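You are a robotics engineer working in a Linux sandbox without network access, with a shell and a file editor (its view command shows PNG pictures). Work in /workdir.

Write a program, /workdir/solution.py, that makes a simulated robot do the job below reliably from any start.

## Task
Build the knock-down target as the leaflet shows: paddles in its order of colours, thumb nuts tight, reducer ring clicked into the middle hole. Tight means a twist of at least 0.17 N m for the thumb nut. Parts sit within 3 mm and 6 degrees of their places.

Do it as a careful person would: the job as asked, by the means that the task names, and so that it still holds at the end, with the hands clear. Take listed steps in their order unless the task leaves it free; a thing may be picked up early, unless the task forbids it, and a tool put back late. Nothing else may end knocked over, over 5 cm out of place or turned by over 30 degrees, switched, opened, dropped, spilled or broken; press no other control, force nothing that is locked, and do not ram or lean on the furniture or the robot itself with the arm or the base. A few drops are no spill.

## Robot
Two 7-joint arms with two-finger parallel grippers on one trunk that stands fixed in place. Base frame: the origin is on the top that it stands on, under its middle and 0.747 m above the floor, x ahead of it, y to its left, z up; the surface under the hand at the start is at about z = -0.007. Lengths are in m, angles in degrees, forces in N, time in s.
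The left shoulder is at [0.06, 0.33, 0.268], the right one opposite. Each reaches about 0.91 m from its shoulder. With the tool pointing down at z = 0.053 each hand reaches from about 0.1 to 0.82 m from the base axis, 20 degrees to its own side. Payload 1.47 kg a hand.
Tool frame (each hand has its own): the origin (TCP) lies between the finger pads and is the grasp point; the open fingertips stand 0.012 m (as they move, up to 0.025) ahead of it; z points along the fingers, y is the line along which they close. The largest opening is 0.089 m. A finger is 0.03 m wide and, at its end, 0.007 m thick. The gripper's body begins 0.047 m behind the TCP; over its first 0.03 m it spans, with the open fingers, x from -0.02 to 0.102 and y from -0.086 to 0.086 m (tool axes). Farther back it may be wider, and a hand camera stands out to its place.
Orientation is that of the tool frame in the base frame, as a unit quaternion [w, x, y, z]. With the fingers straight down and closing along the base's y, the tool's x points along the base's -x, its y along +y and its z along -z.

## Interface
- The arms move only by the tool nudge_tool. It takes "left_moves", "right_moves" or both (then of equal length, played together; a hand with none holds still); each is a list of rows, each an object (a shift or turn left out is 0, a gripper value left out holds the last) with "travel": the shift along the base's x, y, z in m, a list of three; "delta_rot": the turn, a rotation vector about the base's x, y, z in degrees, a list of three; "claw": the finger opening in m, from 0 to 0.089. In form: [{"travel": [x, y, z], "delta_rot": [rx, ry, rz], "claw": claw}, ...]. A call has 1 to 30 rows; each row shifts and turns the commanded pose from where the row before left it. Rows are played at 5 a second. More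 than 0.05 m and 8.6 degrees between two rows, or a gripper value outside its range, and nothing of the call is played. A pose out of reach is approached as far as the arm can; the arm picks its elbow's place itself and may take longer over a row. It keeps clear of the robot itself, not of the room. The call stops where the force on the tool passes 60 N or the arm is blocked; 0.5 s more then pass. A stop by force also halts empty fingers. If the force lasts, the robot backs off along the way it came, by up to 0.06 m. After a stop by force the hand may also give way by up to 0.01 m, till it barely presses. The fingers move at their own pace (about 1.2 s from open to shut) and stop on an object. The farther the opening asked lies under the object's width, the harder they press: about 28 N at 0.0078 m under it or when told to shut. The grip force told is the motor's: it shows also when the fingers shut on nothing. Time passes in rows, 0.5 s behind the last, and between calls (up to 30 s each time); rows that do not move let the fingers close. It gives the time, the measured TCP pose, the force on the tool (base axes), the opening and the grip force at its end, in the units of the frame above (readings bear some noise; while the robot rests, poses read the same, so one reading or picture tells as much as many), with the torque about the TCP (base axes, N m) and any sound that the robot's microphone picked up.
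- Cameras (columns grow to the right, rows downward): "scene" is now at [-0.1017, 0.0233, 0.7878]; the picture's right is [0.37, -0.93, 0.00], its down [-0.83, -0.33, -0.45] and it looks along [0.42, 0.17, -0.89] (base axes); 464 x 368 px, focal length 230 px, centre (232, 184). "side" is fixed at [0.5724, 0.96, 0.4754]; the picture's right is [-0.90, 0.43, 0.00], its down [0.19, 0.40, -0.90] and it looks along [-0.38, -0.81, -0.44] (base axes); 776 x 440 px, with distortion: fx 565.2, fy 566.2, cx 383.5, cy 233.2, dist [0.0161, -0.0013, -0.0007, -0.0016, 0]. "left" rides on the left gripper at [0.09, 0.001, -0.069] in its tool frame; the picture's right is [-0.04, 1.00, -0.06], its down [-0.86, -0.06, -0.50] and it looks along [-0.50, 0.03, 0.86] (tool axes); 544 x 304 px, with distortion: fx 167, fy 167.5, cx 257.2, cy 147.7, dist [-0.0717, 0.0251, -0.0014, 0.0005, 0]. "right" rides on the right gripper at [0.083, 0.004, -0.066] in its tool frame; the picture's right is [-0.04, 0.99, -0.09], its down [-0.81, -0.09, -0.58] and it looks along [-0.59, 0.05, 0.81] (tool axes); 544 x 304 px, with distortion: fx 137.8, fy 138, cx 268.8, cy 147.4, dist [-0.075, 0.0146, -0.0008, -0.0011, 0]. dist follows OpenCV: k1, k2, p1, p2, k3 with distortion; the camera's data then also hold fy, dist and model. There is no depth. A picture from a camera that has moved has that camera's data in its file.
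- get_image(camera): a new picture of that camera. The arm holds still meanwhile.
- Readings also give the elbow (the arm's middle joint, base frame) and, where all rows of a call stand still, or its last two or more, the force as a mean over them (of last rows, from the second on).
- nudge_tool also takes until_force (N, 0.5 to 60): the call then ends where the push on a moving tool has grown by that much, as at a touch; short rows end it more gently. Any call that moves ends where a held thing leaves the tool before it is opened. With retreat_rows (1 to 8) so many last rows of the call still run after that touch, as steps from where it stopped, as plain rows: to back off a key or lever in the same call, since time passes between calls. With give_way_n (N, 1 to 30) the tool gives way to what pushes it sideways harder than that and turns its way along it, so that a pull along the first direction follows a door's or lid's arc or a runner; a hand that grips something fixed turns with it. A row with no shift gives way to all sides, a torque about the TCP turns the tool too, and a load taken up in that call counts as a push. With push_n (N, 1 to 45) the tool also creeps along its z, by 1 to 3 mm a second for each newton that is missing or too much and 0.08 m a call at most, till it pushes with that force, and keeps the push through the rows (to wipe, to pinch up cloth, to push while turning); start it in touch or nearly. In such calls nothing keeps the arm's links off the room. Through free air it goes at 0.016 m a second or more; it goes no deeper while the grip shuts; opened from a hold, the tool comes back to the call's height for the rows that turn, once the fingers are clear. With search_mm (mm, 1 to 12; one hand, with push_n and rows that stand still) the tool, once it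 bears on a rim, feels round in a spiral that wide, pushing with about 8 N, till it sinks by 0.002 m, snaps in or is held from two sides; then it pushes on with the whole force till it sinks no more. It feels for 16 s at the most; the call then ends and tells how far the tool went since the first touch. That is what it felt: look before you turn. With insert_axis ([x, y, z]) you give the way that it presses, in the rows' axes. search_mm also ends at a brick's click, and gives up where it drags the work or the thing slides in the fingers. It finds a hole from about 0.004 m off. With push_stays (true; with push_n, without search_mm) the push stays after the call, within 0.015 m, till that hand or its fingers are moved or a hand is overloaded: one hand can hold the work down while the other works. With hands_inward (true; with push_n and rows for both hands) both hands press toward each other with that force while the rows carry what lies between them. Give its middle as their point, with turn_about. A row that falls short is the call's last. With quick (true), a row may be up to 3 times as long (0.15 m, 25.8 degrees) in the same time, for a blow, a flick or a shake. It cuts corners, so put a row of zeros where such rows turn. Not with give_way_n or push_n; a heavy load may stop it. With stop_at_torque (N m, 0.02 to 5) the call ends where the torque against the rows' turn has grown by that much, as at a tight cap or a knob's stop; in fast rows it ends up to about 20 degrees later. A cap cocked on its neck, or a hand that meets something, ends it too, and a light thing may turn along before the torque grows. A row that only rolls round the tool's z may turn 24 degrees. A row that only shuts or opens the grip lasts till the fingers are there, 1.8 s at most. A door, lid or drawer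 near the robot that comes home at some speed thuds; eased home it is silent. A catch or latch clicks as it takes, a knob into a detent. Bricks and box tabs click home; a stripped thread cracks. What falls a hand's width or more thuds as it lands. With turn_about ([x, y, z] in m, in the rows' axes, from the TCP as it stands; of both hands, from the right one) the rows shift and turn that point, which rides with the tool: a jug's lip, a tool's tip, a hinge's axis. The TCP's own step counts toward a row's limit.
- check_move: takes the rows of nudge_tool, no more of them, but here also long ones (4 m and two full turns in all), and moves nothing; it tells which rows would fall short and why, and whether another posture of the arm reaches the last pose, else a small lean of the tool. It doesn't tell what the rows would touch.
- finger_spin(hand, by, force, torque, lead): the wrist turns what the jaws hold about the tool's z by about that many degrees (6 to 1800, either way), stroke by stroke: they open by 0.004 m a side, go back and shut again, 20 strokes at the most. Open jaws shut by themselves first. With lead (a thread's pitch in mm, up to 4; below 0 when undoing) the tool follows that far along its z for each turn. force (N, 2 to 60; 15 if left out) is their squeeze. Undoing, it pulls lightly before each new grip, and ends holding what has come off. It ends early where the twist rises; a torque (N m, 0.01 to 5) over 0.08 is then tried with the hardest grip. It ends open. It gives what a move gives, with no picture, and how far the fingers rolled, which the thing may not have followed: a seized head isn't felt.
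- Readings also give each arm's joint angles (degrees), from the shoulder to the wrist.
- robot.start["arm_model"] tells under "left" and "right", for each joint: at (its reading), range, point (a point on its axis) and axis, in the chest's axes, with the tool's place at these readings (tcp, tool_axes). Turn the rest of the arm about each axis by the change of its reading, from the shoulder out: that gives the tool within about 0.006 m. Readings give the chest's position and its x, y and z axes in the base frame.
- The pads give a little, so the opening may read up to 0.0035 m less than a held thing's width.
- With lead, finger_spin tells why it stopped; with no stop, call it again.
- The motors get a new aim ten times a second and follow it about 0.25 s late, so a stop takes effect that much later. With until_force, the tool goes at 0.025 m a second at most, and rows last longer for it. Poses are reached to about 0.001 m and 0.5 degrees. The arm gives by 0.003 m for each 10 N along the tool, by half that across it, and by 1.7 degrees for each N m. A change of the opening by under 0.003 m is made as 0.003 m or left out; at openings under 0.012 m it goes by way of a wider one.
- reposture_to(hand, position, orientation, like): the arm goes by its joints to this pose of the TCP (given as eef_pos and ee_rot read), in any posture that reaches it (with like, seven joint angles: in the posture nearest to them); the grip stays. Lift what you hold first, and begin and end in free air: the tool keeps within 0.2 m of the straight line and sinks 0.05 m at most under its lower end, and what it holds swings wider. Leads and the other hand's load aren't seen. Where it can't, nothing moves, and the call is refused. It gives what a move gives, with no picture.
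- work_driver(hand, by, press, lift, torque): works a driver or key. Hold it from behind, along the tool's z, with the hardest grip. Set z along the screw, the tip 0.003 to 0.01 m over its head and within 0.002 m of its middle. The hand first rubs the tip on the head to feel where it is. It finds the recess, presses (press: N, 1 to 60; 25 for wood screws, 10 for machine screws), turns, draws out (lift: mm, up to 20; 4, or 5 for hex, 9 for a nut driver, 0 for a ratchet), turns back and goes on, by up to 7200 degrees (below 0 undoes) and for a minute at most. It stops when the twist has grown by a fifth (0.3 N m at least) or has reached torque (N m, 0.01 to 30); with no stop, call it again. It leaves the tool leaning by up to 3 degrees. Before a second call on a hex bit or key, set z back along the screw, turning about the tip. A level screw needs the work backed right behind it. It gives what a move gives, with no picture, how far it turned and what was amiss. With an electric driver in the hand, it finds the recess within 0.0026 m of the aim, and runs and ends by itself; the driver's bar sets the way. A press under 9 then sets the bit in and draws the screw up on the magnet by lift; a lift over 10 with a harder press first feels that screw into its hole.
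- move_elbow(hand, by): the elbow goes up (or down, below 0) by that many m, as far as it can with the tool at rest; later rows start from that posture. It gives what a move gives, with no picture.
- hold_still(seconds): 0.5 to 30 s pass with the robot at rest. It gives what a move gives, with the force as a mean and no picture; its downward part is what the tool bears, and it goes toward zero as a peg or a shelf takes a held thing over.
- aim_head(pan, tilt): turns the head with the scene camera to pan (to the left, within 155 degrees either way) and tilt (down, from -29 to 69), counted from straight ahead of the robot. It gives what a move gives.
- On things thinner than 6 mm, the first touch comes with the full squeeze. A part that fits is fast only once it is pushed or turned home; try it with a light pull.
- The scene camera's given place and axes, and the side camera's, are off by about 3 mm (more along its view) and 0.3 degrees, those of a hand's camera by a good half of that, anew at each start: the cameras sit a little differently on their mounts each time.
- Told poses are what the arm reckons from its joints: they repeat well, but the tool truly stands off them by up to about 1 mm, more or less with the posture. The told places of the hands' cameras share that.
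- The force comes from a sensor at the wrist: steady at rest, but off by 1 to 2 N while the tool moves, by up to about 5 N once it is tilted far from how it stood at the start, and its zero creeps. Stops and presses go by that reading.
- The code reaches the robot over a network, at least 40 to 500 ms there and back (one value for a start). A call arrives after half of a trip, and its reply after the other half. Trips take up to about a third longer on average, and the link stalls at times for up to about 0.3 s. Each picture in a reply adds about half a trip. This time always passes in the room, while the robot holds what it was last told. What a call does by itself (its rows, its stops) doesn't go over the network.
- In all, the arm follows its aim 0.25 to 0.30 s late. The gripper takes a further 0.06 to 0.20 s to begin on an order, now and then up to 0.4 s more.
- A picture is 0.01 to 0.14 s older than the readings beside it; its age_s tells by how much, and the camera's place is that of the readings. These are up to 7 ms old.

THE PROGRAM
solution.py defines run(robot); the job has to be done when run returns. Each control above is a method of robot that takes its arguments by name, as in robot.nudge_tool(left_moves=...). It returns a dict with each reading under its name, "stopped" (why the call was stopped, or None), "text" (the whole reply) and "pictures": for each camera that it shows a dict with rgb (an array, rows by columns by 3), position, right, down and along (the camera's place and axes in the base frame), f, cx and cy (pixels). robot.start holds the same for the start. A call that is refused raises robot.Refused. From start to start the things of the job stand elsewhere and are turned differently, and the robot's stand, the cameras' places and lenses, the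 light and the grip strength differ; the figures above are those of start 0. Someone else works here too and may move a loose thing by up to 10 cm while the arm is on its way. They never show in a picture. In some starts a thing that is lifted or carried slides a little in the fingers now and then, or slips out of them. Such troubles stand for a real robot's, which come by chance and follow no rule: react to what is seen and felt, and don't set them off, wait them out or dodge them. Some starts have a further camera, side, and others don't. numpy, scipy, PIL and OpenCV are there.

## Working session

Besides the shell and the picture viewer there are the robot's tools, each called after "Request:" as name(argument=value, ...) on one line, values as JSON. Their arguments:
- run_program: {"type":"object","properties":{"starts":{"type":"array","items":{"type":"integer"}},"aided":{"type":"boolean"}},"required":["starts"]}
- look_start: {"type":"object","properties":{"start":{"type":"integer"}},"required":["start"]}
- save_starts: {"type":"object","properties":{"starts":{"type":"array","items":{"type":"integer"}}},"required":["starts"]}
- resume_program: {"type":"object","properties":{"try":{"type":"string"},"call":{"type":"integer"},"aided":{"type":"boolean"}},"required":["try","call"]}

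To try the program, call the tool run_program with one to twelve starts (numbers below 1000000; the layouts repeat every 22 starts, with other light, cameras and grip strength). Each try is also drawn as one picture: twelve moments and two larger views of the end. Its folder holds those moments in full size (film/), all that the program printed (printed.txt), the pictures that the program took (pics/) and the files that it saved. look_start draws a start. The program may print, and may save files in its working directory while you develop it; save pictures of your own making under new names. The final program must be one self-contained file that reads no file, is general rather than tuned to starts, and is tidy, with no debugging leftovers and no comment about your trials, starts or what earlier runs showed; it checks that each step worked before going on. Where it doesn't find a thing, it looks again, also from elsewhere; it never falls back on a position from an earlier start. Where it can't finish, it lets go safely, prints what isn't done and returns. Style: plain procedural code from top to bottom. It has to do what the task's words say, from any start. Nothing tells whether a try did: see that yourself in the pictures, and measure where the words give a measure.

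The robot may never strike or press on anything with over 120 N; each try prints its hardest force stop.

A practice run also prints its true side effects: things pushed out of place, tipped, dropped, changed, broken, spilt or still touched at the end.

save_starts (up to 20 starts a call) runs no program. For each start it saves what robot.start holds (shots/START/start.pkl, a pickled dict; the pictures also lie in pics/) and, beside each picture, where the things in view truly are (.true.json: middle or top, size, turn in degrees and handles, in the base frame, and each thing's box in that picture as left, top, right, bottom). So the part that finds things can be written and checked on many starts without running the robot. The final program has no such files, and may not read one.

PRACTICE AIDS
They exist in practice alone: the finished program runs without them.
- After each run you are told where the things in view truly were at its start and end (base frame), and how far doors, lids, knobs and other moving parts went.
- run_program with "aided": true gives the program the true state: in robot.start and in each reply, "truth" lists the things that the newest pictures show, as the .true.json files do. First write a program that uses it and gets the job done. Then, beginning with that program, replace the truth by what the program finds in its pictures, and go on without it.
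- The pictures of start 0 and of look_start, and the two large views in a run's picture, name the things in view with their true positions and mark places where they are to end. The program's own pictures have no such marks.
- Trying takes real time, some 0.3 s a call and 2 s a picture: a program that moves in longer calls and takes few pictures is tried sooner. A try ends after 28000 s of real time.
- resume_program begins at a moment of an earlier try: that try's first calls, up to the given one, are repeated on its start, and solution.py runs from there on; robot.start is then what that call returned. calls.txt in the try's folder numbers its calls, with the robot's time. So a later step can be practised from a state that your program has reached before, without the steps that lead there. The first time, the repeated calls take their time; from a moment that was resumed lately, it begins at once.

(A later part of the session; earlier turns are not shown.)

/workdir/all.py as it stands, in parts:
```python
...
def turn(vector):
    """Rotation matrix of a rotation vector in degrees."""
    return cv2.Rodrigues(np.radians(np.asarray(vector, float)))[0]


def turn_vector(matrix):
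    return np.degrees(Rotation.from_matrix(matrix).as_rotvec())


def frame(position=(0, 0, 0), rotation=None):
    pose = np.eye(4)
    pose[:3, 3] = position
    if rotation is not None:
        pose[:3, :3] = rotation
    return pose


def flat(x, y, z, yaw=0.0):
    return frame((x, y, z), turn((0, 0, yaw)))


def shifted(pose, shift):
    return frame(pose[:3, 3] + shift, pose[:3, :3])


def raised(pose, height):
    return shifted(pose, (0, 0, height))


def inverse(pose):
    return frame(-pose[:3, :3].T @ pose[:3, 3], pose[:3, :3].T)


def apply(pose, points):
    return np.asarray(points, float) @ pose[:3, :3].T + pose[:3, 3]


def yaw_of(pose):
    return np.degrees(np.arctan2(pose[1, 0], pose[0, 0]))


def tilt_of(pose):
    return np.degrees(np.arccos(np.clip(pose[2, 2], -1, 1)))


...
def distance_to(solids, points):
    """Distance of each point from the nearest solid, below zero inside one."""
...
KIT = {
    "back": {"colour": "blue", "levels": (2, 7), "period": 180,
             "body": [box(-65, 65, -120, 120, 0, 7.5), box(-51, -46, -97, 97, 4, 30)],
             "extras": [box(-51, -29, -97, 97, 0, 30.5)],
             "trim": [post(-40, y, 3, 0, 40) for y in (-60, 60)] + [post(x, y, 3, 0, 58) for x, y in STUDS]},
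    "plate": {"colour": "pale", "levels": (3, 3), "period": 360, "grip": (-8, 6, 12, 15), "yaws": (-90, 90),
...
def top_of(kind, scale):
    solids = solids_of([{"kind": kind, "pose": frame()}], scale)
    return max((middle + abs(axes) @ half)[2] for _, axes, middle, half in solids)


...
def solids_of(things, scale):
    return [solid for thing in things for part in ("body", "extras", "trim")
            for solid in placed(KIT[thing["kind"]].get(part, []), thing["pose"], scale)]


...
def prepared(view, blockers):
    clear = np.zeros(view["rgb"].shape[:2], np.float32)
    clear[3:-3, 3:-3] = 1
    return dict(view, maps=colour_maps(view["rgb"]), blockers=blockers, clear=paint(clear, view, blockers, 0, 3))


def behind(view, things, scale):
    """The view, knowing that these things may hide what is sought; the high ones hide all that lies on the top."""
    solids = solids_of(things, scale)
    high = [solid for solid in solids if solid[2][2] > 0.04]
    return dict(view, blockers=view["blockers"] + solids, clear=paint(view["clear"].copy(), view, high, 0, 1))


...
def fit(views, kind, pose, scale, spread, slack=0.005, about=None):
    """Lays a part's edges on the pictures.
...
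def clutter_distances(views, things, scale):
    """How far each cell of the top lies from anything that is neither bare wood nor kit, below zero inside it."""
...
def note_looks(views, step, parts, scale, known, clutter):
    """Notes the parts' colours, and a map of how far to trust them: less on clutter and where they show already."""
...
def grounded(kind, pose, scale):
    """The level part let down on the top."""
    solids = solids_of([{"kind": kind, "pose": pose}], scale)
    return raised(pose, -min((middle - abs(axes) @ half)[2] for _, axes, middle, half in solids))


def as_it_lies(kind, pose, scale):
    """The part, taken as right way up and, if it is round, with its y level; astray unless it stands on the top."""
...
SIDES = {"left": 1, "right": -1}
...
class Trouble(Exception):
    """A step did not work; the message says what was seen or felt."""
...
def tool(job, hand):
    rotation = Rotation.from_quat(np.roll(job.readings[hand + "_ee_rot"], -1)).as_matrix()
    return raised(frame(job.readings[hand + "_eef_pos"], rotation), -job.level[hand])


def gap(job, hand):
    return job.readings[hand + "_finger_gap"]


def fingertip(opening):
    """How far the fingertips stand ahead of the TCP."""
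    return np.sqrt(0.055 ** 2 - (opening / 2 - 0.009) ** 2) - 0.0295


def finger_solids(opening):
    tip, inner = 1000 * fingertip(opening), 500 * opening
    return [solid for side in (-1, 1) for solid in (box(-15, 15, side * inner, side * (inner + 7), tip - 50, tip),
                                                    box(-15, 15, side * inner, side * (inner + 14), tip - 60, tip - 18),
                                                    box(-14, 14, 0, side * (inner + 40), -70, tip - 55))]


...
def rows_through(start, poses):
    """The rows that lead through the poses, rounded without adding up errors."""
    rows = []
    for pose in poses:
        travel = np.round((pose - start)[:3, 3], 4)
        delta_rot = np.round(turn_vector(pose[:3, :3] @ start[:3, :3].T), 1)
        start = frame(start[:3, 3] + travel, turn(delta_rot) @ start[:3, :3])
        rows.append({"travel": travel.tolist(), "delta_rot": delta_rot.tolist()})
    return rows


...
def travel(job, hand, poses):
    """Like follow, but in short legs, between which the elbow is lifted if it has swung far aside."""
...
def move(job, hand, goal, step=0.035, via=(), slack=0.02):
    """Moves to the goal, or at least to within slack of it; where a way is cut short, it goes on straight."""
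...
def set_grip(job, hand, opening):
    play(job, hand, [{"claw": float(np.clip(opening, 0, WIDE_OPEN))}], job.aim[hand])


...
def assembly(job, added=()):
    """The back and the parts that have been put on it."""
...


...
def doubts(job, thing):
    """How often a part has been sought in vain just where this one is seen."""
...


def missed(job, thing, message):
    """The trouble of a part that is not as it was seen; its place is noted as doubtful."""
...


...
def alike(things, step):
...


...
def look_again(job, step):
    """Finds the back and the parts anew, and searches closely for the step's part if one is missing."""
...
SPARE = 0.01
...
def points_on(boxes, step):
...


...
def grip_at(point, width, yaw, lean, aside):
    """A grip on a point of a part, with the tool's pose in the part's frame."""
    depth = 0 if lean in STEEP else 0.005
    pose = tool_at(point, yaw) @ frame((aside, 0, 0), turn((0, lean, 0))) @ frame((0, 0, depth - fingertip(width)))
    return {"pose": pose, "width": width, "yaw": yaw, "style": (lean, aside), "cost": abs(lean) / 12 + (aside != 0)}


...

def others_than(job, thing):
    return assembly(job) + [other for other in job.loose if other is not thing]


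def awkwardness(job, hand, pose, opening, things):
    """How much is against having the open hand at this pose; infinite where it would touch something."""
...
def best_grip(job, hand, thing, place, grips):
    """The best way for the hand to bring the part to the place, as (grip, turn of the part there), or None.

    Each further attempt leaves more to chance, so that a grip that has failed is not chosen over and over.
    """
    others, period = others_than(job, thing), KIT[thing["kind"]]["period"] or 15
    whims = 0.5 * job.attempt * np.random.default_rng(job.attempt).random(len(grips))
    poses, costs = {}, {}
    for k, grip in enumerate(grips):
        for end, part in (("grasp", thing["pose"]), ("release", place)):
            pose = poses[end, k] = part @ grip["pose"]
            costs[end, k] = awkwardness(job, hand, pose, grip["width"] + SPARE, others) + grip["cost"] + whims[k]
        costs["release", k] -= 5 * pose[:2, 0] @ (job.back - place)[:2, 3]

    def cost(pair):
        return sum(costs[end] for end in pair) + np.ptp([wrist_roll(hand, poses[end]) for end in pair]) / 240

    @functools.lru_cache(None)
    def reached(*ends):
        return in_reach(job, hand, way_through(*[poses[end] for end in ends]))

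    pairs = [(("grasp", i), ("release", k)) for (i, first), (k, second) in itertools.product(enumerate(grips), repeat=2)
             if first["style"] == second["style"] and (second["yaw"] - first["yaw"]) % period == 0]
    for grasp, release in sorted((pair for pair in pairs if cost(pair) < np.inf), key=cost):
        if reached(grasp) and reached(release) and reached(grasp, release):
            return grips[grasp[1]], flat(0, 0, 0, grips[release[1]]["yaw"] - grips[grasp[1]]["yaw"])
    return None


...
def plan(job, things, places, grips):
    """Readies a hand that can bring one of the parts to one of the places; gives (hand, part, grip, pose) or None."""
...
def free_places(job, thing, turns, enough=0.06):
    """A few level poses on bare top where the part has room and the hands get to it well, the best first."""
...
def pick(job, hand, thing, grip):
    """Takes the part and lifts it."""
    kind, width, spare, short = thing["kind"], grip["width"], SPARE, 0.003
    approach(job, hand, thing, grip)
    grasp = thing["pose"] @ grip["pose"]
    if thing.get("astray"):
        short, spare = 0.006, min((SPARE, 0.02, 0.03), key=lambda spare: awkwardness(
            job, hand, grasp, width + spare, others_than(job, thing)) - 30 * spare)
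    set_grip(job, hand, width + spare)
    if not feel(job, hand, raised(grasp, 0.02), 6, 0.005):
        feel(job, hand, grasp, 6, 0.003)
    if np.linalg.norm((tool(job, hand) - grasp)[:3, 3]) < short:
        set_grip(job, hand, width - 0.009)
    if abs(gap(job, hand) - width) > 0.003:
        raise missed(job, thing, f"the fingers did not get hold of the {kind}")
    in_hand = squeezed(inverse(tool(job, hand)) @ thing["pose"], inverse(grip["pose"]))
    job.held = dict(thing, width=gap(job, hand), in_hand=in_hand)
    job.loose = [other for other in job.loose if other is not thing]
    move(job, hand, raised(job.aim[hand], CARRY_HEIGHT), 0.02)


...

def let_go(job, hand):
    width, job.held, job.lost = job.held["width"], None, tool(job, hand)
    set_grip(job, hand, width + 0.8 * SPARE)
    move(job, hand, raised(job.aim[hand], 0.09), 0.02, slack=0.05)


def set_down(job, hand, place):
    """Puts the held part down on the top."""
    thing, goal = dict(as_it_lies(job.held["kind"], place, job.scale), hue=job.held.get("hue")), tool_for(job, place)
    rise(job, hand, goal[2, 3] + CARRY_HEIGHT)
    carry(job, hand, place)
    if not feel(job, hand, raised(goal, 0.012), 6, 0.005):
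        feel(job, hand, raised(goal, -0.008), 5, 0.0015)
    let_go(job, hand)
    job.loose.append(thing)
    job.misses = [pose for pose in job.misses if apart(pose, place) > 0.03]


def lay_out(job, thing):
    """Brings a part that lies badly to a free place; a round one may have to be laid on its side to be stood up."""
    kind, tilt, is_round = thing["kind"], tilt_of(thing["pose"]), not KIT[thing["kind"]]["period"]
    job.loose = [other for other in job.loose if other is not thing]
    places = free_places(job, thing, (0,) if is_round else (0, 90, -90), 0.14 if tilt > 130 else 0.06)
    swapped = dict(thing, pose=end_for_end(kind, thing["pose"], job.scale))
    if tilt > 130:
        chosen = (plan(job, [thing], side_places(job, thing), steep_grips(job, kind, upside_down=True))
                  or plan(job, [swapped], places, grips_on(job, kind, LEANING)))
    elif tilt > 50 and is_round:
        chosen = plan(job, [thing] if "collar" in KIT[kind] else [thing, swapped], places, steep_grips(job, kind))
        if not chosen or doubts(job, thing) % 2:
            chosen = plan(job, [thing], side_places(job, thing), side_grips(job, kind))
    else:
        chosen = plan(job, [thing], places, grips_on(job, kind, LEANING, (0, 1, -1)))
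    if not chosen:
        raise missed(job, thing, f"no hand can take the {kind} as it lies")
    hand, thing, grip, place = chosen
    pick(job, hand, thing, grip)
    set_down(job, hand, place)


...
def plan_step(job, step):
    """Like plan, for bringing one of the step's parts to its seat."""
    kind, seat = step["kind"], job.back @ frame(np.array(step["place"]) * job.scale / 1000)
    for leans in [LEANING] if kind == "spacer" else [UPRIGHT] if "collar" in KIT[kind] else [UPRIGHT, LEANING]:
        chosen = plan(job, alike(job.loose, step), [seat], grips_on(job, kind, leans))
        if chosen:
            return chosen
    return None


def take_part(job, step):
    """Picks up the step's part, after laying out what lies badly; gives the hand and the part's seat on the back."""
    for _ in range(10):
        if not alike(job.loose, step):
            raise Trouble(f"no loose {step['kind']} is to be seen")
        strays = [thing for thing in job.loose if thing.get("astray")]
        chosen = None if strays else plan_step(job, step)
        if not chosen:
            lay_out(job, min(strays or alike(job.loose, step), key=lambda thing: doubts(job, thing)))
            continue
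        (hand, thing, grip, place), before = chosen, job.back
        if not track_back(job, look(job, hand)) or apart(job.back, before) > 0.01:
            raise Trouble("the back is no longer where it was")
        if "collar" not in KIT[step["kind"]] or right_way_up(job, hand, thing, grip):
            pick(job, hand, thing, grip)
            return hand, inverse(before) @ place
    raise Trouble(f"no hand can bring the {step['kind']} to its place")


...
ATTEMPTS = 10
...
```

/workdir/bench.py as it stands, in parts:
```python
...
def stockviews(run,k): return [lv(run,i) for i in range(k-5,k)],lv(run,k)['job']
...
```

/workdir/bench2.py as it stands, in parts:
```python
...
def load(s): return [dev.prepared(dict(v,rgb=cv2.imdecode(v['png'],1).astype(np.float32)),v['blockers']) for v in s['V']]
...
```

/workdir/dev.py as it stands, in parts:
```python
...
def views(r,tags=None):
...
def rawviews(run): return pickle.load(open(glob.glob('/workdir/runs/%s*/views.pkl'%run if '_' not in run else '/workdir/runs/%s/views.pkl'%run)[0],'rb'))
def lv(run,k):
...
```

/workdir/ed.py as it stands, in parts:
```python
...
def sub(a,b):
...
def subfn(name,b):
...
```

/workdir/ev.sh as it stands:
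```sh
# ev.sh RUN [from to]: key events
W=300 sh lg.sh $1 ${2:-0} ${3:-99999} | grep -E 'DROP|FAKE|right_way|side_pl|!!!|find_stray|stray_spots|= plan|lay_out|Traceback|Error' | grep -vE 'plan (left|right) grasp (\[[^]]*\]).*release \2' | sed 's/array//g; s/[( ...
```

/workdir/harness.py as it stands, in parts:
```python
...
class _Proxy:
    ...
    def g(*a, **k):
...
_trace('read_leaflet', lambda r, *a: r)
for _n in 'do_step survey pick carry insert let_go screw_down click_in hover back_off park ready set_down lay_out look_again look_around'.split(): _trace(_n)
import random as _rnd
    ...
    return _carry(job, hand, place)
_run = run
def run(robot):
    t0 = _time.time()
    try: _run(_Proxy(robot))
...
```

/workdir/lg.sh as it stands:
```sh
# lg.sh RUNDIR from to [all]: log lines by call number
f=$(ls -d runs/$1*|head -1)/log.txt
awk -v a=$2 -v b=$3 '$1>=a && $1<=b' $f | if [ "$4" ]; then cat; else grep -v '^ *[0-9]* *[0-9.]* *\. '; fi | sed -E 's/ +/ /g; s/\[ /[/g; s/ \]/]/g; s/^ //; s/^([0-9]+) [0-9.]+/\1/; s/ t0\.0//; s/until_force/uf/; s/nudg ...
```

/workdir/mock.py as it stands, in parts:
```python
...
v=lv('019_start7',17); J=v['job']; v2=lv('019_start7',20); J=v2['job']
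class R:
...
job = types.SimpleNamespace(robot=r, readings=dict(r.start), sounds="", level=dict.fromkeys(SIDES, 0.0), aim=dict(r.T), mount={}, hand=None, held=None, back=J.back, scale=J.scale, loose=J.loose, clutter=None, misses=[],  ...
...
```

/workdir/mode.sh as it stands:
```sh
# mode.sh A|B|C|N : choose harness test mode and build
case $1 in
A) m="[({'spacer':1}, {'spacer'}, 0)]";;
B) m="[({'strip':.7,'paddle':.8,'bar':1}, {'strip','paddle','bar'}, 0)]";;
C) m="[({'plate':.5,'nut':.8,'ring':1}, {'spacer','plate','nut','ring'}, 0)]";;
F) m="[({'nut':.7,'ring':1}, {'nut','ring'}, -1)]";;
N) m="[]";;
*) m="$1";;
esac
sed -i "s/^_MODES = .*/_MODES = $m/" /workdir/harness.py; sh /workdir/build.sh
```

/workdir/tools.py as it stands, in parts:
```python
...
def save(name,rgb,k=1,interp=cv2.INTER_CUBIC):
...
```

```bash
cd /workdir && cp -r src src_v5 && cat ed.py && cat mock.py | head -70 && cat > e2.py <<'E'
from ed import *
sub('''def others_than(job, thing):''','''def rough_grips(job, thing):
    """Upright grips across whatever of a part sticks up, however it lies."""
    solids, grips = solids_of([thing], job.scale), []
    cloud = points_on(solids, 0.002)
    cloud = cloud[distance_to(solids, cloud) < 0.0005]
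    x, y = np.linalg.eigh(np.cov(cloud[:, :2].T))[1][:, 1]
    for yaw, share in itertools.product((0, 180), np.linspace(-0.3, 0.3, 7)):
        middle = flat(*cloud.mean(0)[:2], 0, np.degrees(np.arctan2(y, x)) + yaw)
        local = apply(inverse(middle), cloud)
        along = share * np.ptp(local[:, 0])
        _, across, up = local[abs(local[:, 0] - along) < 0.015].T
        shoulder = min(up[abs(across - side) < 0.001].max() for side in (across.min(), across.max()))
        for depth, tight in itertools.product((0.003, 0.006, 0.01), (0, 1)):
            point = along, (across.min() + across.max()) / 2, max(shoulder - depth, 0.001) + 0.005
            grip = grip_at(point, np.ptp(across) - 0.006 * tight, 0, 0, 0)
            grips.append(dict(grip, pose=inverse(thing["pose"]) @ middle @ grip["pose"], style=len(grips), least=0.009,
                              cost=0.02 / depth + 2 * tight + 30 * share ** 2))
    return [grip for grip in grips if grip["width"] < 0.06]


def others_than(job, thing):''')
sub('''    if np.linalg.norm((tool(job, hand) - grasp)[:3, 3]) < short:
        set_grip(job, hand, width - 0.009)
    if abs(gap(job, hand) - width) > 0.003:
''','''    least = grip.get("least", width)
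    if np.linalg.norm((tool(job, hand) - grasp)[:3, 3]) < short:
        set_grip(job, hand, least - 0.009)
    if not least - 0.003 < gap(job, hand) < width + 0.003:
''')
E
echo
```

```text
import re,glob
def sub(a,b):
    F=[f for f in glob.glob('/workdir/src/*.py')+['/workdir/harness.py'] if a in open(f).read()]; assert len(F)==1,(a,F)
    s=open(F[0]).read(); assert s.count(a)==1,(a,s.count(a)); open(F[0],'w').write(s.replace(a,b))
def subfn(name,b):
    for f in glob.glob('/workdir/src/*.py'):
        s=open(f).read(); m=re.search(r'^def %s\(.*?(?=^\n\n\S|\Z)'%name,s,re.S|re.M)
        if m:
            open(f,'w').write(s[:m.start()]+b.strip('\n')+'\n'+s[m.end():] if b else s[:m.start()-2]+s[m.end():]); return
    assert 0,name
import dev,sys,time,types,numpy as np,pickle
from dev import *
v=lv('019_start7',17); J=v['job']; v2=lv('019_start7',20); J=v2['job']
class R:
    class Refused(Exception): pass
    def __init__(s):
        s.T={h:tool_at((.3,.2,.3),0) for h in SIDES}; s.g={h:.08 for h in SIDES}; s.start=s.r(); s.n=0; s.tq=0
    tq=0
    def r(s,**k):
        d={'stopped':None,'text':'every row is in reach\nheard: snap'}
        for h in SIDES: d.update({h+'_eef_pos':s.T[h][:3,3],h+'_ee_rot':np.roll(Rotation.from_matrix(s.T[h][:3,:3]).as_quat(),1),h+'_finger_gap':s.g[h],h+'_ft_torque':[0,0,s.tq],h+'_elbow':[0,0,.5]})
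        return d|k
    def nudge_tool(s,**k):
        h='left' if 'left_moves' in k else 'right'; assert 1<=len(k[h+'_moves'])<=30
        for row in k[h+'_moves']:
            assert np.linalg.norm(row.get('travel',0))<=.05 and np.linalg.norm(row.get('delta_rot',0))<=24
            s.T[h]=frame(s.T[h][:3,3]+row.get('travel',0),turn(row.get('delta_rot',(0,0,0)))@s.T[h][:3,:3])
            if 'claw' in row: s.g[h]=max(row['claw'],width_of(job,job.steps[0]['kind'])); s.tq=.3*(row['claw']==0)
        return s.r(stopped='x' if 'stop_at_torque' in k and np.random.rand()<.2 else None)
    def check_move(s,**k): assert len(list(k.values())[0])<=30; return s.r()
    def hold_still(s,**k): return s.r()
    move_elbow=hold_still
    def reposture_to(s,hand,position,orientation,like): s.T[hand]=frame(position,Rotation.from_quat(np.roll(orientation,-1)).as_matrix()); return s.r()
r=R()
job = types.SimpleNamespace(robot=r, readings=dict(r.start), sounds="", level=dict.fromkeys(SIDES, 0.0), aim=dict(r.T), mount={}, hand=None, held=None, back=J.back, scale=J.scale, loose=J.loose, clutter=None, misses=[], lost=None, attempt=0, steps=leaflet_steps(), done=[])
job.clutter=clutter_distances([lv('019_start7',k) for k in range(12,17)],assembly(job)+job.loose,job.scale)
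for s,h in zip(job.steps[1:6],'yellow orange red orange yellow'.split()): s['hue']=h
dev.look=lambda *a:v; dev.track_back=lambda *a:True; dev.find_again=lambda j,v,t:t['pose']; dev.seen_seated=lambda j,h,s,a,b:a<.5; dev.measure_again=lambda j,*a:(1,j.back)
t0=dev.touch; dev.touch=lambda *a:t0(*a)*0-.005*(a[2][2]<.02 and np.random.rand()<.4)
l0=dev.lay_out; dev.lay_out=lambda j,t:(print('lay',t['kind'],tilt_of(t['pose']),t['pose'][:3,3]*1e3),l0(j,t))
w=dev.way_round
def wr(j,h,g):
    t=time.time(); x=w(j,h,g); print('  way',h,(j.aim[h][:2,3]*1e3).round(),[(p[:2]*1e3).round() for p in x],(g[:2,3]*1e3).round(),'%.1f'%(time.time()-t)); return x
dev.way_round=wr
print(job.back[:2,3])
while job.steps:
    if len(job.done)==9: sp=[t for t in job.loose if t['kind']=='spacer'][0]; sp['pose']=flat(.2,-.05,.008,30)@frame((0,0,0),turn((0,90,0))); sp['astray']=True
    t=time.time(); persist(job,do_step,job.steps[0]); job.done.append(job.steps.pop(0)); print(job.done[-1]['kind'],'%.1f'%(time.time()-t))
```

```bash
cd /workdir && cat > e2.py <<'E'
from ed import *
sub('''def others_than(job, thing):''','''def rough_grips(job, thing):
    """Upright grips across whatever of a part sticks up, however it lies; it may turn as the fingers close."""
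    solids, grips = solids_of([thing], job.scale), []
    cloud = points_on(solids, 0.002)
    cloud = cloud[distance_to(solids, cloud) < 0.0005]
    x, y = np.linalg.eigh(np.cov(cloud[:, :2].T))[1][:, 1]
    for yaw, share in itertools.product((0, 180), np.linspace(-0.3, 0.3, 9)):
        middle = flat(*cloud.mean(0)[:2], 0, np.degrees(np.arctan2(y, x)) + yaw)
        local = apply(inverse(middle), cloud)
        along = share * np.ptp(local[:, 0])
        _, across, up = local[abs(local[:, 0] - along) < 0.015].T
        shoulder = min(up[abs(across - side) < 0.001].max() for side in (across.min(), across.max()))
        for depth, spare in itertools.product((0.003, 0.006, 0.01), (SPARE, 0.004)):
            point = along, (across.min() + across.max()) / 2, max(shoulder - depth, 0.001) + 0.005
            grip = grip_at(point, min(np.ptp(across), 0.08), 0, 0, 0)
            grips.append(dict(grip, pose=inverse(thing["pose"]) @ middle @ grip["pose"], style=len(grips), spare=spare,
                              least=0.009, cost=0.02 / depth + 0.01 / spare + 30 * share ** 2))
    return [grip for grip in grips if grip["width"] < 0.06]


def others_than(job, thing):''')
sub('''    """A grip on a point of a part, with the tool's pose in the part's frame."""''',
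'''    """A grip on a point of a part: the tool's pose in the part's frame, and the fingers' opening before and after."""''')
sub('''    return {"pose": pose, "width": width, "yaw": yaw, "style": (lean, aside), "cost": abs(lean) / 12 + (aside != 0)}''',
'''    return {"pose": pose, "width": width, "spare": SPARE, "least": width, "yaw": yaw, "style": (lean, aside),
            "cost": abs(lean) / 12 + (aside != 0)}''')
sub('''            costs[end, k] = awkwardness(job, hand, pose, grip["width"] + SPARE, others) + grip["cost"] + whims[k]''',
'''            costs[end, k] = (awkwardness(job, hand, pose, grip["width"] + grip["spare"], others)
                             + grip["cost"] + whims[k])''')
sub('''thing["kind"], grip["width"], SPARE, 0.003''','''thing["kind"], grip["width"], grip["spare"], 0.003''')
sub('''min((SPARE, 0.02, 0.03), key=lambda spare''','''min((spare, 0.02, 0.03), key=lambda spare''')
sub('''        set_grip(job, hand, width - 0.009)
    if abs(gap(job, hand) - width) > 0.003:
''','''        set_grip(job, hand, grip["least"] - 0.009)
    if not grip["least"] - 0.003 < gap(job, hand) < width + 0.003:
''')
subfn('let_go','''
def let_go(job, hand):
    """Opens the fingers a little and draws them off along their pads."""
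    width, job.held, job.lost = job.held["width"], None, tool(job, hand)
    set_grip(job, hand, width + 0.8 * SPARE)
    closing = job.lost[:3, 1]
    move(job, hand, shifted(job.aim[hand], 0.09 * ((0, 0, 1) - closing[2] * closing)), 0.02, slack=0.05)
''')
sub("raised(goal, -0.008), 5, 0.0015)","raised(goal, -0.02), 5, 0.0015)")
sub('''    """Brings a part that lies badly to a free place; a round one may have to be laid on its side to be stood up."""''',
'''    """Brings a part that lies badly to a free place; tells whether a proper grip was found for that.

    A round part may have to be laid on its side before it can be stood up.
    """''')
sub('''    job.loose = [other for other in job.loose if other is not thing]
    places = free_places''','''    places = free_places''')
sub('''    if not chosen:
        raise missed(job, thing, f"no hand can take the {kind} as it lies")
    hand, thing, grip, place = chosen
    pick(job, hand, thing, grip)
    set_down(job, hand, place)
''','''    if chosen:
        move_part(job, *chosen)
    return bool(chosen)


def pull_out(job, thing):
    """Takes a part by whatever sticks up and puts it on a free place, tipped so that it comes to lie flat."""
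    kind, axis = thing["kind"], np.cross(thing["pose"][2, :3], (0, 0, 1))
    tilt = max(tilt_of(thing["pose"]) - (40 if KIT[kind]["period"] else 0), 0)
    tipped = grounded(kind, frame(rotation=turn(axis / (np.linalg.norm(axis) + 1e-9) * tilt)), job.scale)
    places = [spot @ flat(0, 0, 0.014, yaw) @ tipped for spot in free_places(job, thing, (0, 90)) for yaw in (0, 180)]
    chosen = plan(job, [thing], places, rough_grips(job, thing))
    if not chosen:
        raise missed(job, thing, f"no hand can take the {kind} as it lies")
    move_part(job, *chosen)
''')
sub('''def lay_out(job, thing):''','''def move_part(job, hand, thing, grip, place):
    pick(job, hand, thing, grip)
    set_down(job, hand, place)


def lay_out(job, thing):''')
sub('''            lay_out(job, min(strays or alike(job.loose, step), key=lambda thing: doubts(job, thing)))
''','''            thing = min(strays or alike(job.loose, step), key=lambda thing: doubts(job, thing))
            job.loose = [other for other in job.loose if other is not thing]
            if doubts(job, thing) % 3 == 2 or not lay_out(job, thing):
                pull_out(job, thing)
                look_again(job, step)
''')
sub('''        travel = np.round((pose - start)[:3, 3], 4)
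        delta_rot = np.round(turn_vector(pose[:3, :3] @ start[:3, :3].T), 1)
        start = frame(start[:3, 3] + travel, turn(delta_rot) @ start[:3, :3])
        rows.append({"travel": travel.tolist(), "delta_rot": delta_rot.tolist()})''','''        shift = np.round((pose - start)[:3, 3], 4)
        spin = np.round(turn_vector(pose[:3, :3] @ start[:3, :3].T), 1)
        start = frame(start[:3, 3] + shift, turn(spin) @ start[:3, :3])
        rows.append({"travel": shift.tolist(), "delta_rot": spin.tolist()})''')
sub("set_down lay_out look_again","set_down lay_out pull_out look_again")
E
python3 e2.py && sed -i "s/|lay_out|/|lay_out|pull_out|/" ev.sh && cat > t31.py <<'E'
import dev,sys,time
from dev import *
exec(open('mock.py').read().split('r=R()')[0].split('\n',3)[3])
from bench import stockviews
for run,kind,mid,yaw,tilts in [('028_start1','strip',(.3855,.212,.009),0,(16,-16)),('028_start13','strip',(.3786,.1846,.012),5.5,(90,)),('028_start20','strip',(.3904,.183,.0135),-2.5,(54,-54)),('028_start9','paddle',(.4439,.1676,.0155),15,(90,))]:
    RV=rawviews(run); k=next(i for i in range(len(RV)) if pickle.loads(RV[i]['job'])['loose']); SV,J0=stockviews(run,k)
    J=lv(run,len(RV)-1)['job']
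    for tilt in tilts:
        r=R()
        job = types.SimpleNamespace(robot=r, readings=dict(r.start), sounds="", level=dict.fromkeys(SIDES, 0.0), aim=dict(r.T), mount={}, hand='right', held=None, back=J.back, scale=J.scale, loose=[t for t in J.loose if np.linalg.norm(t['pose'][:2,3]-mid[:2])>.012], misses=[], lost=None, attempt=1, steps=J.steps, done=J.done)
        job.clutter=clutter_distances(SV,assembly(J0)+J0.loose,J0.scale)
        pose=flat(*mid,yaw)@frame(rotation=turn((0,tilt,0) if kind=='strip' else (tilt,0,0)))@frame((0,0,-top_of(kind,J.scale)/2))
        th=as_it_lies(kind,pose,J.scale); t=time.time()
        G=rough_grips(job,th); ok=[g for g in G if awkwardness(job,'right',th['pose']@g['pose'],g['width']+g['spare'],others_than(job,th))<np.inf]
        print(run,tilt,len(G),len(ok))
        def mp(job,hand,thing,grip,place):
            a,b=thing['pose']@grip['pose'],place@grip['pose']; print('  ',hand,a[:3,3]*1e3,'tips',(a[2,3]-fingertip(grip['width']))*1e3,yaw_of(a),'w',grip['width'],grip['spare'],'->',b[:3,3]*1e3,yaw_of(b),tilt_of(b),tilt_of(place))
        dev.move_part=mp
        try: pull_out(job,th)
        except Trouble as e: print(e)
        print('  t',time.time()-t)
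E
python3 t31.py
```

```text
028_start1 16 108 0
no hand can take the strip as it lies
  t 10.256275177001953
028_start1 -16 108 0
no hand can take the strip as it lies
  t 10.093692779541016
028_start13 90 108 94
   right [379.01 184.64  39.51] tips 14.118361865220793 95.50000000000001 w 0.011100012128647696 0.01 -> [127.25 -21.23  47.92] 95.50000000000001 139.99999994999996 49.999999949999996
  t 1.7171955108642578
028_start20 54 108 0
no hand can take the strip as it lies
  t 7.808745622634888
028_start20 -54 108 0
no hand can take the strip as it lies
  t 7.676487684249878
028_start9 90 108 88
   right [471.65 174.93  46.67] tips 21.325133971205148 -165.02009922232003 w 0.009849826077642572 0.01 -> [352.91 -20.39  53.17] 149.98460310218107 139.99999994999993 49.999999949999996
  t 1.6785850524902344
```

```bash
cd /workdir && cat > t32.py <<'E'
import dev,sys,time
from dev import *
from bench import stockviews
ims=[]
for run,kind,mid,yaw,tilts in [('028_start1','strip',(.3855,.212,.009),0,(16,-16)),('028_start20','strip',(.3904,.183,.0135),-2.5,(54,-54))]:
    RV=rawviews(run); J=lv(run,len(RV)-1)['job']
    ks=[k for k,v in enumerate(RV) if abs(v['tool'][2,3]-.15)<.01 and v['n']>150][:5]
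    V=[behind(lv(run,k),assembly(J)+[t for t in J.loose if t['kind']!='strip'],J.scale) for k in ks]
    print(J.back[:3,3],yaw_of(J.back),J.scale,[(t['kind'],t['pose'][:2,3]*1e3) for t in J.loose if t['kind'] in('nut','ring','strip')])
    for tilt in tilts:
        pose=flat(*mid,yaw)@frame(rotation=turn((0,tilt,0)))@frame((0,0,-top_of(kind,J.scale)/2))
        f=fit(V,kind,pose,J.scale,(.001,.001,0.001,0,0,1)); print(tilt,f['support'])
        row=[]
        for y in (-.06,-.03,0,.03,.06):
            x,z=np.meshgrid(np.arange(.35,.44,.0003),np.arange(.04,0,-.0003)); P=np.stack([x,0*x+mid[1]+y,z],-1)
            im=np.full(x.shape+(3,),255,np.uint8); im[:,:2]=0; im[-2:]=0
            for dy in (-.015,-.007,0,.007,.015): im[distance_to(solids_of(assembly(J)+[t for t in J.loose if t['kind']!='strip'],J.scale),P+(0,dy,0))<0]=(0,0,200)
            im[distance_to(solids_of([dict(kind=kind,pose=pose)],J.scale),P)<0]=(0,200,0); row.append(im)
        ims.append(np.hstack(row))
save('a',np.vstack(ims))
E
python3 t32.py
```

```text
[0.3  0.21 0.  ] 2.705082856718088 1.0501804560979429 [('strip', array([384.88, 212.63])), ('ring', array([ 432.26, -123.42])), ('nut', array([410.92, 226.72])), ('nut', array([424.73,  97.73])), ('nut', array([410.06, 136.75])), ('nut', array([432.08, 295.  ]))]
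16 0.5781448538754765
-16 0.8
[0.31 0.19 0.  ] -2.7895742083147463 1.0478069569787307 [('strip', array([391.16, 182.57])), ('ring', array([ 399.39, -161.21])), ('nut', array([417.36,  55.61])), ('nut', array([419.79, 150.07])), ('nut', array([422.26, 323.14])), ('nut', array([415.71, 220.21]))]
54 0.3980392156862745
-54 0.8926174496644296
```

View /workdir/v/a.png

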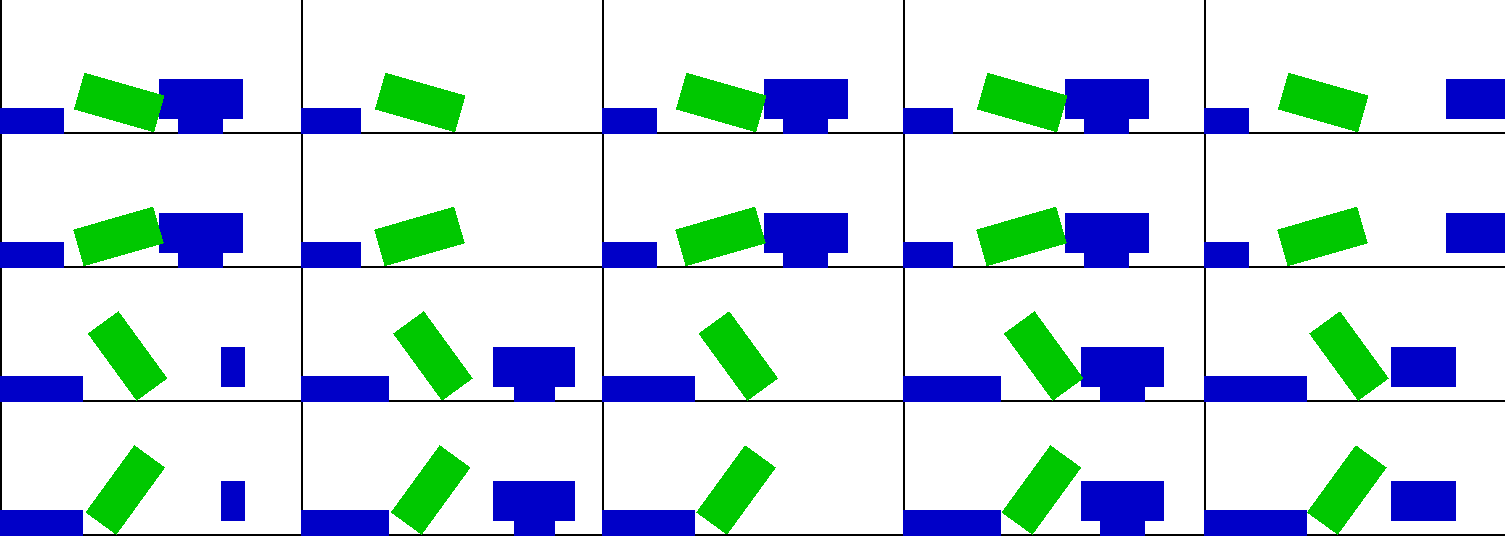

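```bash
cd /workdir && cat > e3.py <<'E'
from ed import *
subfn('rough_grips','''
def rough_grips(job, thing):
    """Upright grips across a part however it lies, as deep as there is room; it may turn as the fingers close."""
    solids, others, grips = solids_of([thing], job.scale), solids_of(others_than(job, thing), job.scale), []
    cloud = points_on(solids, 0.002)
    cloud = cloud[distance_to(solids, cloud) < 0.0005]
    x, y = np.linalg.eigh(np.cov(cloud[:, :2].T))[1][:, 1]
    for yaw, share, spare in itertools.product((0, 180), np.linspace(-0.3, 0.3, 13), (SPARE, 0.005)):
        middle = flat(*cloud.mean(0)[:2], 0, np.degrees(np.arctan2(y, x)) + yaw)
        local = apply(inverse(middle), cloud)
        along = share * np.ptp(local[:, 0])
        _, across, up = local[abs(local[:, 0] - along) < 0.015].T
        width = min(np.ptp(across), 0.06)
        fingers = points_on(finger_solids(width + spare), 0.008)
        for depth in np.arange(min(up.max() - 0.001, 0.02), 0.0025, -0.001):
            grip = grip_at((along, across.min() + width / 2, up.max() - depth + 0.005), width, 0, 0, 0)
            if distance_to(others, apply(middle @ grip["pose"], fingers)).min() > 0.001:
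                grips.append(dict(grip, pose=inverse(thing["pose"]) @ middle @ grip["pose"], style=len(grips),
                                  spare=spare, least=0.009, cost=0.05 / depth + 0.01 / spare + 30 * share ** 2))
                break
    return [grip for grip in grips if grip["width"] < 0.06]
''')
E
python3 e3.py; python3 t31.py
```

```text
028_start1 16 20 20
   right [385.62 192.07  34.31] tips 9.000000000000007 90.0 w 0.02718126996936554 0.01 -> [ 153.14 -119.93   43.66] 90.0 164.0 0.0
  t 4.736352205276489
028_start1 -16 20 20
   right [385.38 192.07  34.31] tips 9.000000000000007 90.0 w 0.02718126996936554 0.01 -> [ 166.86 -119.93   43.66] 90.0 164.0 0.0
  t 4.513812303543091
028_start13 90 52 52
   right [379.01 184.64  34.51] tips 9.118361865220804 95.50000000000001 w 0.011100012128647696 0.01 -> [130.45 -20.92  44.09] 95.50000000000001 139.99999994999996 49.999999949999996
  t 4.149366617202759
028_start20 54 52 52
   right [390.74 182.99  34.61] tips 9.19048429462415 -92.50000000000001 w 0.023897934963884038 0.01 -> [219.48  28.18  38.54] -2.5000000000000067 139.99999998269502 13.999999982695089
  t 4.0489983558654785
028_start20 -54 52 52
   right [390.06 183.01  34.61] tips 9.190484294624172 87.5 w 0.023897934963883982 0.01 -> [220.52  51.82  38.54] 177.5 139.99999998269502 13.999999982695089
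  t 3.968663454055786
028_start9 90 52 36
   right [471.65 174.93  36.67] tips 11.325133971205158 -165.02009922232003 w 0.009849826077642572 0.01 -> [349.7  -25.96  45.51] 149.98460310218107 139.99999994999993 49.999999949999996
  t 1.4803688526153564
```

```bash
cd /workdir && sed -n 1,25p bench.py && cat > e4.py <<'E'
from ed import *
sub('''_run = run
def run(robot):
''','''def _resume(robot):
    import glob
    global calibrate, take_stock, do_step
    def clock(c): return next(float(l.split()[1]) for l in open('/workdir/runs/%s/log.txt' % c[0]) if int(l.split()[0]) >= c[1])
    name, n = min(eval(open('/workdir/resume.txt').read()), key=lambda c: abs(clock(c) - robot.start['clock']))
    RV = [v for v in _pk.load(open('/workdir/runs/%s/views.pkl' % name, 'rb')) if v['n'] <= n + 8]
    J = _pk.loads(RV[-1]['job']); k = next(i for i, v in enumerate(RV) if _pk.loads(v['job'])['loose']); J0 = types.SimpleNamespace(**_pk.loads(RV[k]['job']))
    def calibrate(job): vars(job).update({a: J[a] for a in 'level mount back scale loose steps done'.split()})
    def take_stock(job):
        V = [prepared(dict(v, rgb=cv2.imdecode(v['png'], 1).astype(np.float32)), v['blockers']) for v in RV[k - 5:k]]
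        job.clutter = clutter_distances(V, assembly(J0) + J0.loose, job.scale)
        for step in job.steps: note_looks(V, step, alike(J0.loose, step), job.scale, assembly(J0) + J0.loose, job.clutter)
    inner = do_step
    def do_step(job, step):
        if 'resumed' in _J and _J['resumed'] is not step: job.attempt = ATTEMPTS - 1; raise Trouble('END OF TEST')
        if 'resumed' not in _J: _J['resumed'] = step; job.lost = J['lost']; raise Trouble('RESUMED ' + name)
        return inner(job, step)
_run = run
def run(robot):
    if robot.start['clock'] > 0: _resume(robot)
''')
E
python3 e4.py; echo "[('028_start1',128),('028_start13',163),('028_start20',125),('028_start9',201)]" > resume.txt; sh mode.sh N; for c in "1 128" "13 163" "20 125" "9 201"; do set -- $c; grep -E "^ *$2[ :.]" runs/028_start$1/calls.txt | cut -c1-150; grep -E "^ *$2 " runs/028_start$1/log.txt | head -1 | cut -c1-100; done; python3 mock.py | tail -5
```

```text
from t6 import *
import dev,os
def cases(runs):
    out=[]
    for run in runs:
        R=rawviews(run); k=next(i for i in range(len(R)) if pickle.loads(R[i]['job'])['loose']); seen=set()
        for ks in hunts(run):
            J=types.SimpleNamespace(**pickle.loads(R[ks[0]]['job'])); st=J.steps[0]; spot=R[ks[0]]['tool']
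            known=assembly(J)+[t for t in J.loose if not(doubts(J,t) and alike([t],st))]
            T={tuple(t['centre']):t for i in ks for t in R[i]['truth'] or [] if st['kind'] in t['name'].split() and st.get('hue','') in t['name']}.values()
            T=[t for t in T if np.abs(np.array(t['centre'][:2])-spot[:2,3]).max()<.13 and all(np.linalg.norm(o['pose'][:2,3]-t['centre'][:2])>.008 for o in alike(known,st))]
            key=(tuple((spot[:2,3]*50).round()),tuple(sorted(tuple(np.round(t['centre'][:2],2)) for t in T)))
            if key in seen or len(ks)<2: continue
            seen.add(key); out.append((run,k,ks,st,known,spot,T))
    return out
@functools.lru_cache(2)
def stockviews(run,k): return [lv(run,i) for i in range(k-5,k)],lv(run,k)['job']
def one(c):
    run,k,ks,st,known,spot,T=c; SV,J0=stockviews(run,k); V=[lv(run,i) for i in ks]
    st=dict(st); cl=clutter_distances(SV,assembly(J0)+J0.loose,J0.scale); note_looks(SV,st,alike(J0.loose,st),J0.scale,assembly(J0)+J0.loose,cl)
    r=CALL(V,st,J0.scale,known,spot,cl)
    if not r: return 0,None,None,None
    m=apply(r['pose'],(0,0,top_of(st['kind'],J0.scale)/2))
    if not T: return r['merit'],None,m,r
    t=min(T,key=lambda t:np.linalg.norm(m[:2]-t['centre'][:2]))
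128 212.0 s nudge_tool
 128  212.0     . nudge l 7  [326.6 210.3 115. ] y-87.7 t0.3 F [-0.4, -0.3, 0.2] M [0.05, -0.06, 0.0
163 279.9 s nudge_tool
 163  279.9     . nudge r 7  [330.5 167.4 115.8] y92.8 t0.4 F [-0.1, 0.0, 0.1] M [-0.01, -0.04, -0.0
125 222.4 s nudge_tool
 125  222.4     . nudge r 6  [338.4 189.7 115.3] y86.8 t0.4 F [-0.1, -0.8, -0.3] M [0.12, -0.01, -0.
201 377.8 s nudge_tool
 201  377.8     . nudge r 8  [426.7 238.2 112.1] y-4.5 t0.3 F [0.0, -0.2, -0.1] M [0.04, -0.02, -0.0
nut 0.5
  way left [426. 296.] [array([417., 143.])] [375. 137.] 0.0
nut 0.6
  way left [ 410. -112.] [array([427.,  97.]), array([407., 243.])] [338. 233.] 0.0
ring 0.4
```

Request:
resume_program(try="028_start1", call=128, aided=true)

```text
start 1: the program ran to its end; ended at 572 s after 215 calls; force stops 0; side effects: none; picture: runs/029_start1/film.png
truly, at the start (base frame, m): target back middle [0.297, 0.209, 0.025], turned -87.0 degrees; buffer strip middle [0.476, 0.213, 0.001], turned -91.0 degrees; yellow paddle middle [0.135, 0.045, 0.0], turned -75.0 degrees; orange paddle middle [0.261, -0.042, 0.0], turned 80.0 degrees; red paddle middle [0.273, -0.111, 0.0], turned -69.0 degrees; orange paddle middle [0.368, 0.016, 0.0], turned 95.0 degrees; yellow paddle middle [0.383, -0.072, 0.0], turned -96.0 degrees; keeper bar middle [0.487, -0.039, 0.0], turned -81.0 degrees; spacer middle [0.183, 0.266, 0.013], turned -142.0 degrees; spacer middle [0.199, 0.169, 0.013], turned 179.0 degrees; spacer middle [0.135, 0.191, 0.013], turned 158.0 degrees; spacer middle [0.225, 0.034, 0.013], turned 178.0 degrees; face plate middle [0.27, 0.428, 0.006], turned -2.0 degrees; thumb nut middle [0.432, 0.295, 0.003], turned 174.0 degrees; thumb nut middle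 [0.409, 0.227, 0.003], turned -174.0 degrees; thumb nut middle [0.41, 0.136, 0.003], turned -160.0 degrees
truly, at the end (base frame, m): target back middle [0.297, 0.209, 0.025], turned -87.0 degrees; buffer strip middle [0.327, 0.211, 0.009], turned -87.0 degrees; yellow paddle middle [0.135, 0.045, 0.0], turned -75.0 degrees; orange paddle middle [0.261, -0.042, 0.0], turned 80.0 degrees; red paddle middle [0.273, -0.111, 0.0], turned -69.0 degrees; orange paddle middle [0.368, 0.016, 0.0], turned 95.0 degrees; yellow paddle middle [0.383, -0.072, 0.0], turned -96.0 degrees; keeper bar middle [0.487, -0.039, 0.0], turned -81.0 degrees; spacer middle [0.183, 0.266, 0.013], turned -142.0 degrees; spacer middle [0.199, 0.169, 0.013], turned 179.0 degrees; spacer middle [0.135, 0.191, 0.013], turned 158.0 degrees; spacer middle [0.225, 0.034, 0.013], turned 178.0 degrees; face plate middle [0.27, 0.428, 0.006], turned -2.0 degrees; thumb nut middle [0.432, 0.295, 0.003], turned 174.0 degrees; thumb nut middle [0.413, 0.227, 0.003], turned -173.0 degrees; thumb nut middle [0.412, 0.137, 0.003], turned -158.0 degrees
Trying again: RESUMED 028_start1.
Trying again: the strip slipped out of the fingers.
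Giving up: END OF TEST. Not done: paddle, paddle, paddle, paddle, paddle, bar, spacer, spacer, spacer, spacer, plate, nut, nut, nut, nut, ring.
/workdir/runs/029_start1 {} calls 215 clock 572.3 real 249 cpu 50
```

Request:
resume_program(try="028_start9", call=201, aided=true)

```text
start 9: the program ran to its end; ended at 679 s after 156 calls; force stops 0; side effects: none; picture: runs/030_start9/film.png
truly, at the start (base frame, m): target back middle [0.298, 0.17, 0.026], turned -96.0 degrees; buffer strip middle [0.464, 0.166, 0.003], turned -96.0 degrees; yellow paddle middle [0.354, -0.028, 0.002], turned -91.0 degrees; orange paddle middle [0.167, -0.14, 0.002], turned -79.0 degrees; red paddle middle [0.203, -0.071, 0.002], turned -108.0 degrees; orange paddle middle [0.342, -0.08, 0.002], turned -95.0 degrees; yellow paddle middle [0.225, 0.017, 0.002], turned -91.0 degrees; keeper bar middle [0.429, -0.108, 0.002], turned -94.0 degrees; spacer middle [0.138, 0.237, 0.015], turned -172.0 degrees; spacer middle [0.142, 0.174, 0.015], turned -167.0 degrees; spacer middle [0.194, 0.105, 0.015], turned -169.0 degrees; spacer middle [0.158, 0.128, 0.015], turned 155.0 degrees; face plate middle [0.309, 0.431, 0.008], turned -7.0 degrees; thumb nut middle [0.339, -0.127, 0.005], turned 163.0 degrees; thumb nut middle [0.427, 0.194, 0.005], turned 160.0 degrees; thumb nut middle [0.406, 0.119, 0.005], turned -177.0 degrees
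truly, at the end (base frame, m): target back middle [0.298, 0.17, 0.026], turned -96.0 degrees; buffer strip middle [0.325, 0.167, 0.011], turned -96.0 degrees; yellow paddle middle [0.306, 0.251, 0.022], turned -96.0 degrees; orange paddle middle [0.167, -0.14, 0.002], turned -79.0 degrees; red paddle middle [0.203, -0.071, 0.002], turned -108.0 degrees; orange paddle middle [0.342, -0.08, 0.002], turned -95.0 degrees; yellow paddle middle [0.225, 0.017, 0.002], turned -91.0 degrees; keeper bar middle [0.429, -0.108, 0.002], turned -94.0 degrees; spacer middle [0.138, 0.237, 0.015], turned -172.0 degrees; spacer middle [0.142, 0.174, 0.015], turned -167.0 degrees; spacer middle [0.194, 0.105, 0.015], turned -169.0 degrees; spacer middle [0.158, 0.128, 0.015], turned 155.0 degrees; face plate middle [0.309, 0.431, 0.008], turned -7.0 degrees; thumb nut middle [0.339, -0.127, 0.005], turned 163.0 degrees; thumb nut middle [0.427, 0.195, 0.005], turned 162.0 degrees; thumb nut middle [0.404, 0.119, 0.005], turned 177.0 degrees
Trying again: RESUMED 028_start9.
Giving up: END OF TEST. Not done: paddle, paddle, paddle, paddle, bar, spacer, spacer, spacer, spacer, plate, nut, nut, nut, nut, ring.
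/workdir/runs/030_start9 {} calls 156 clock 679.2 real 196 cpu 39
```

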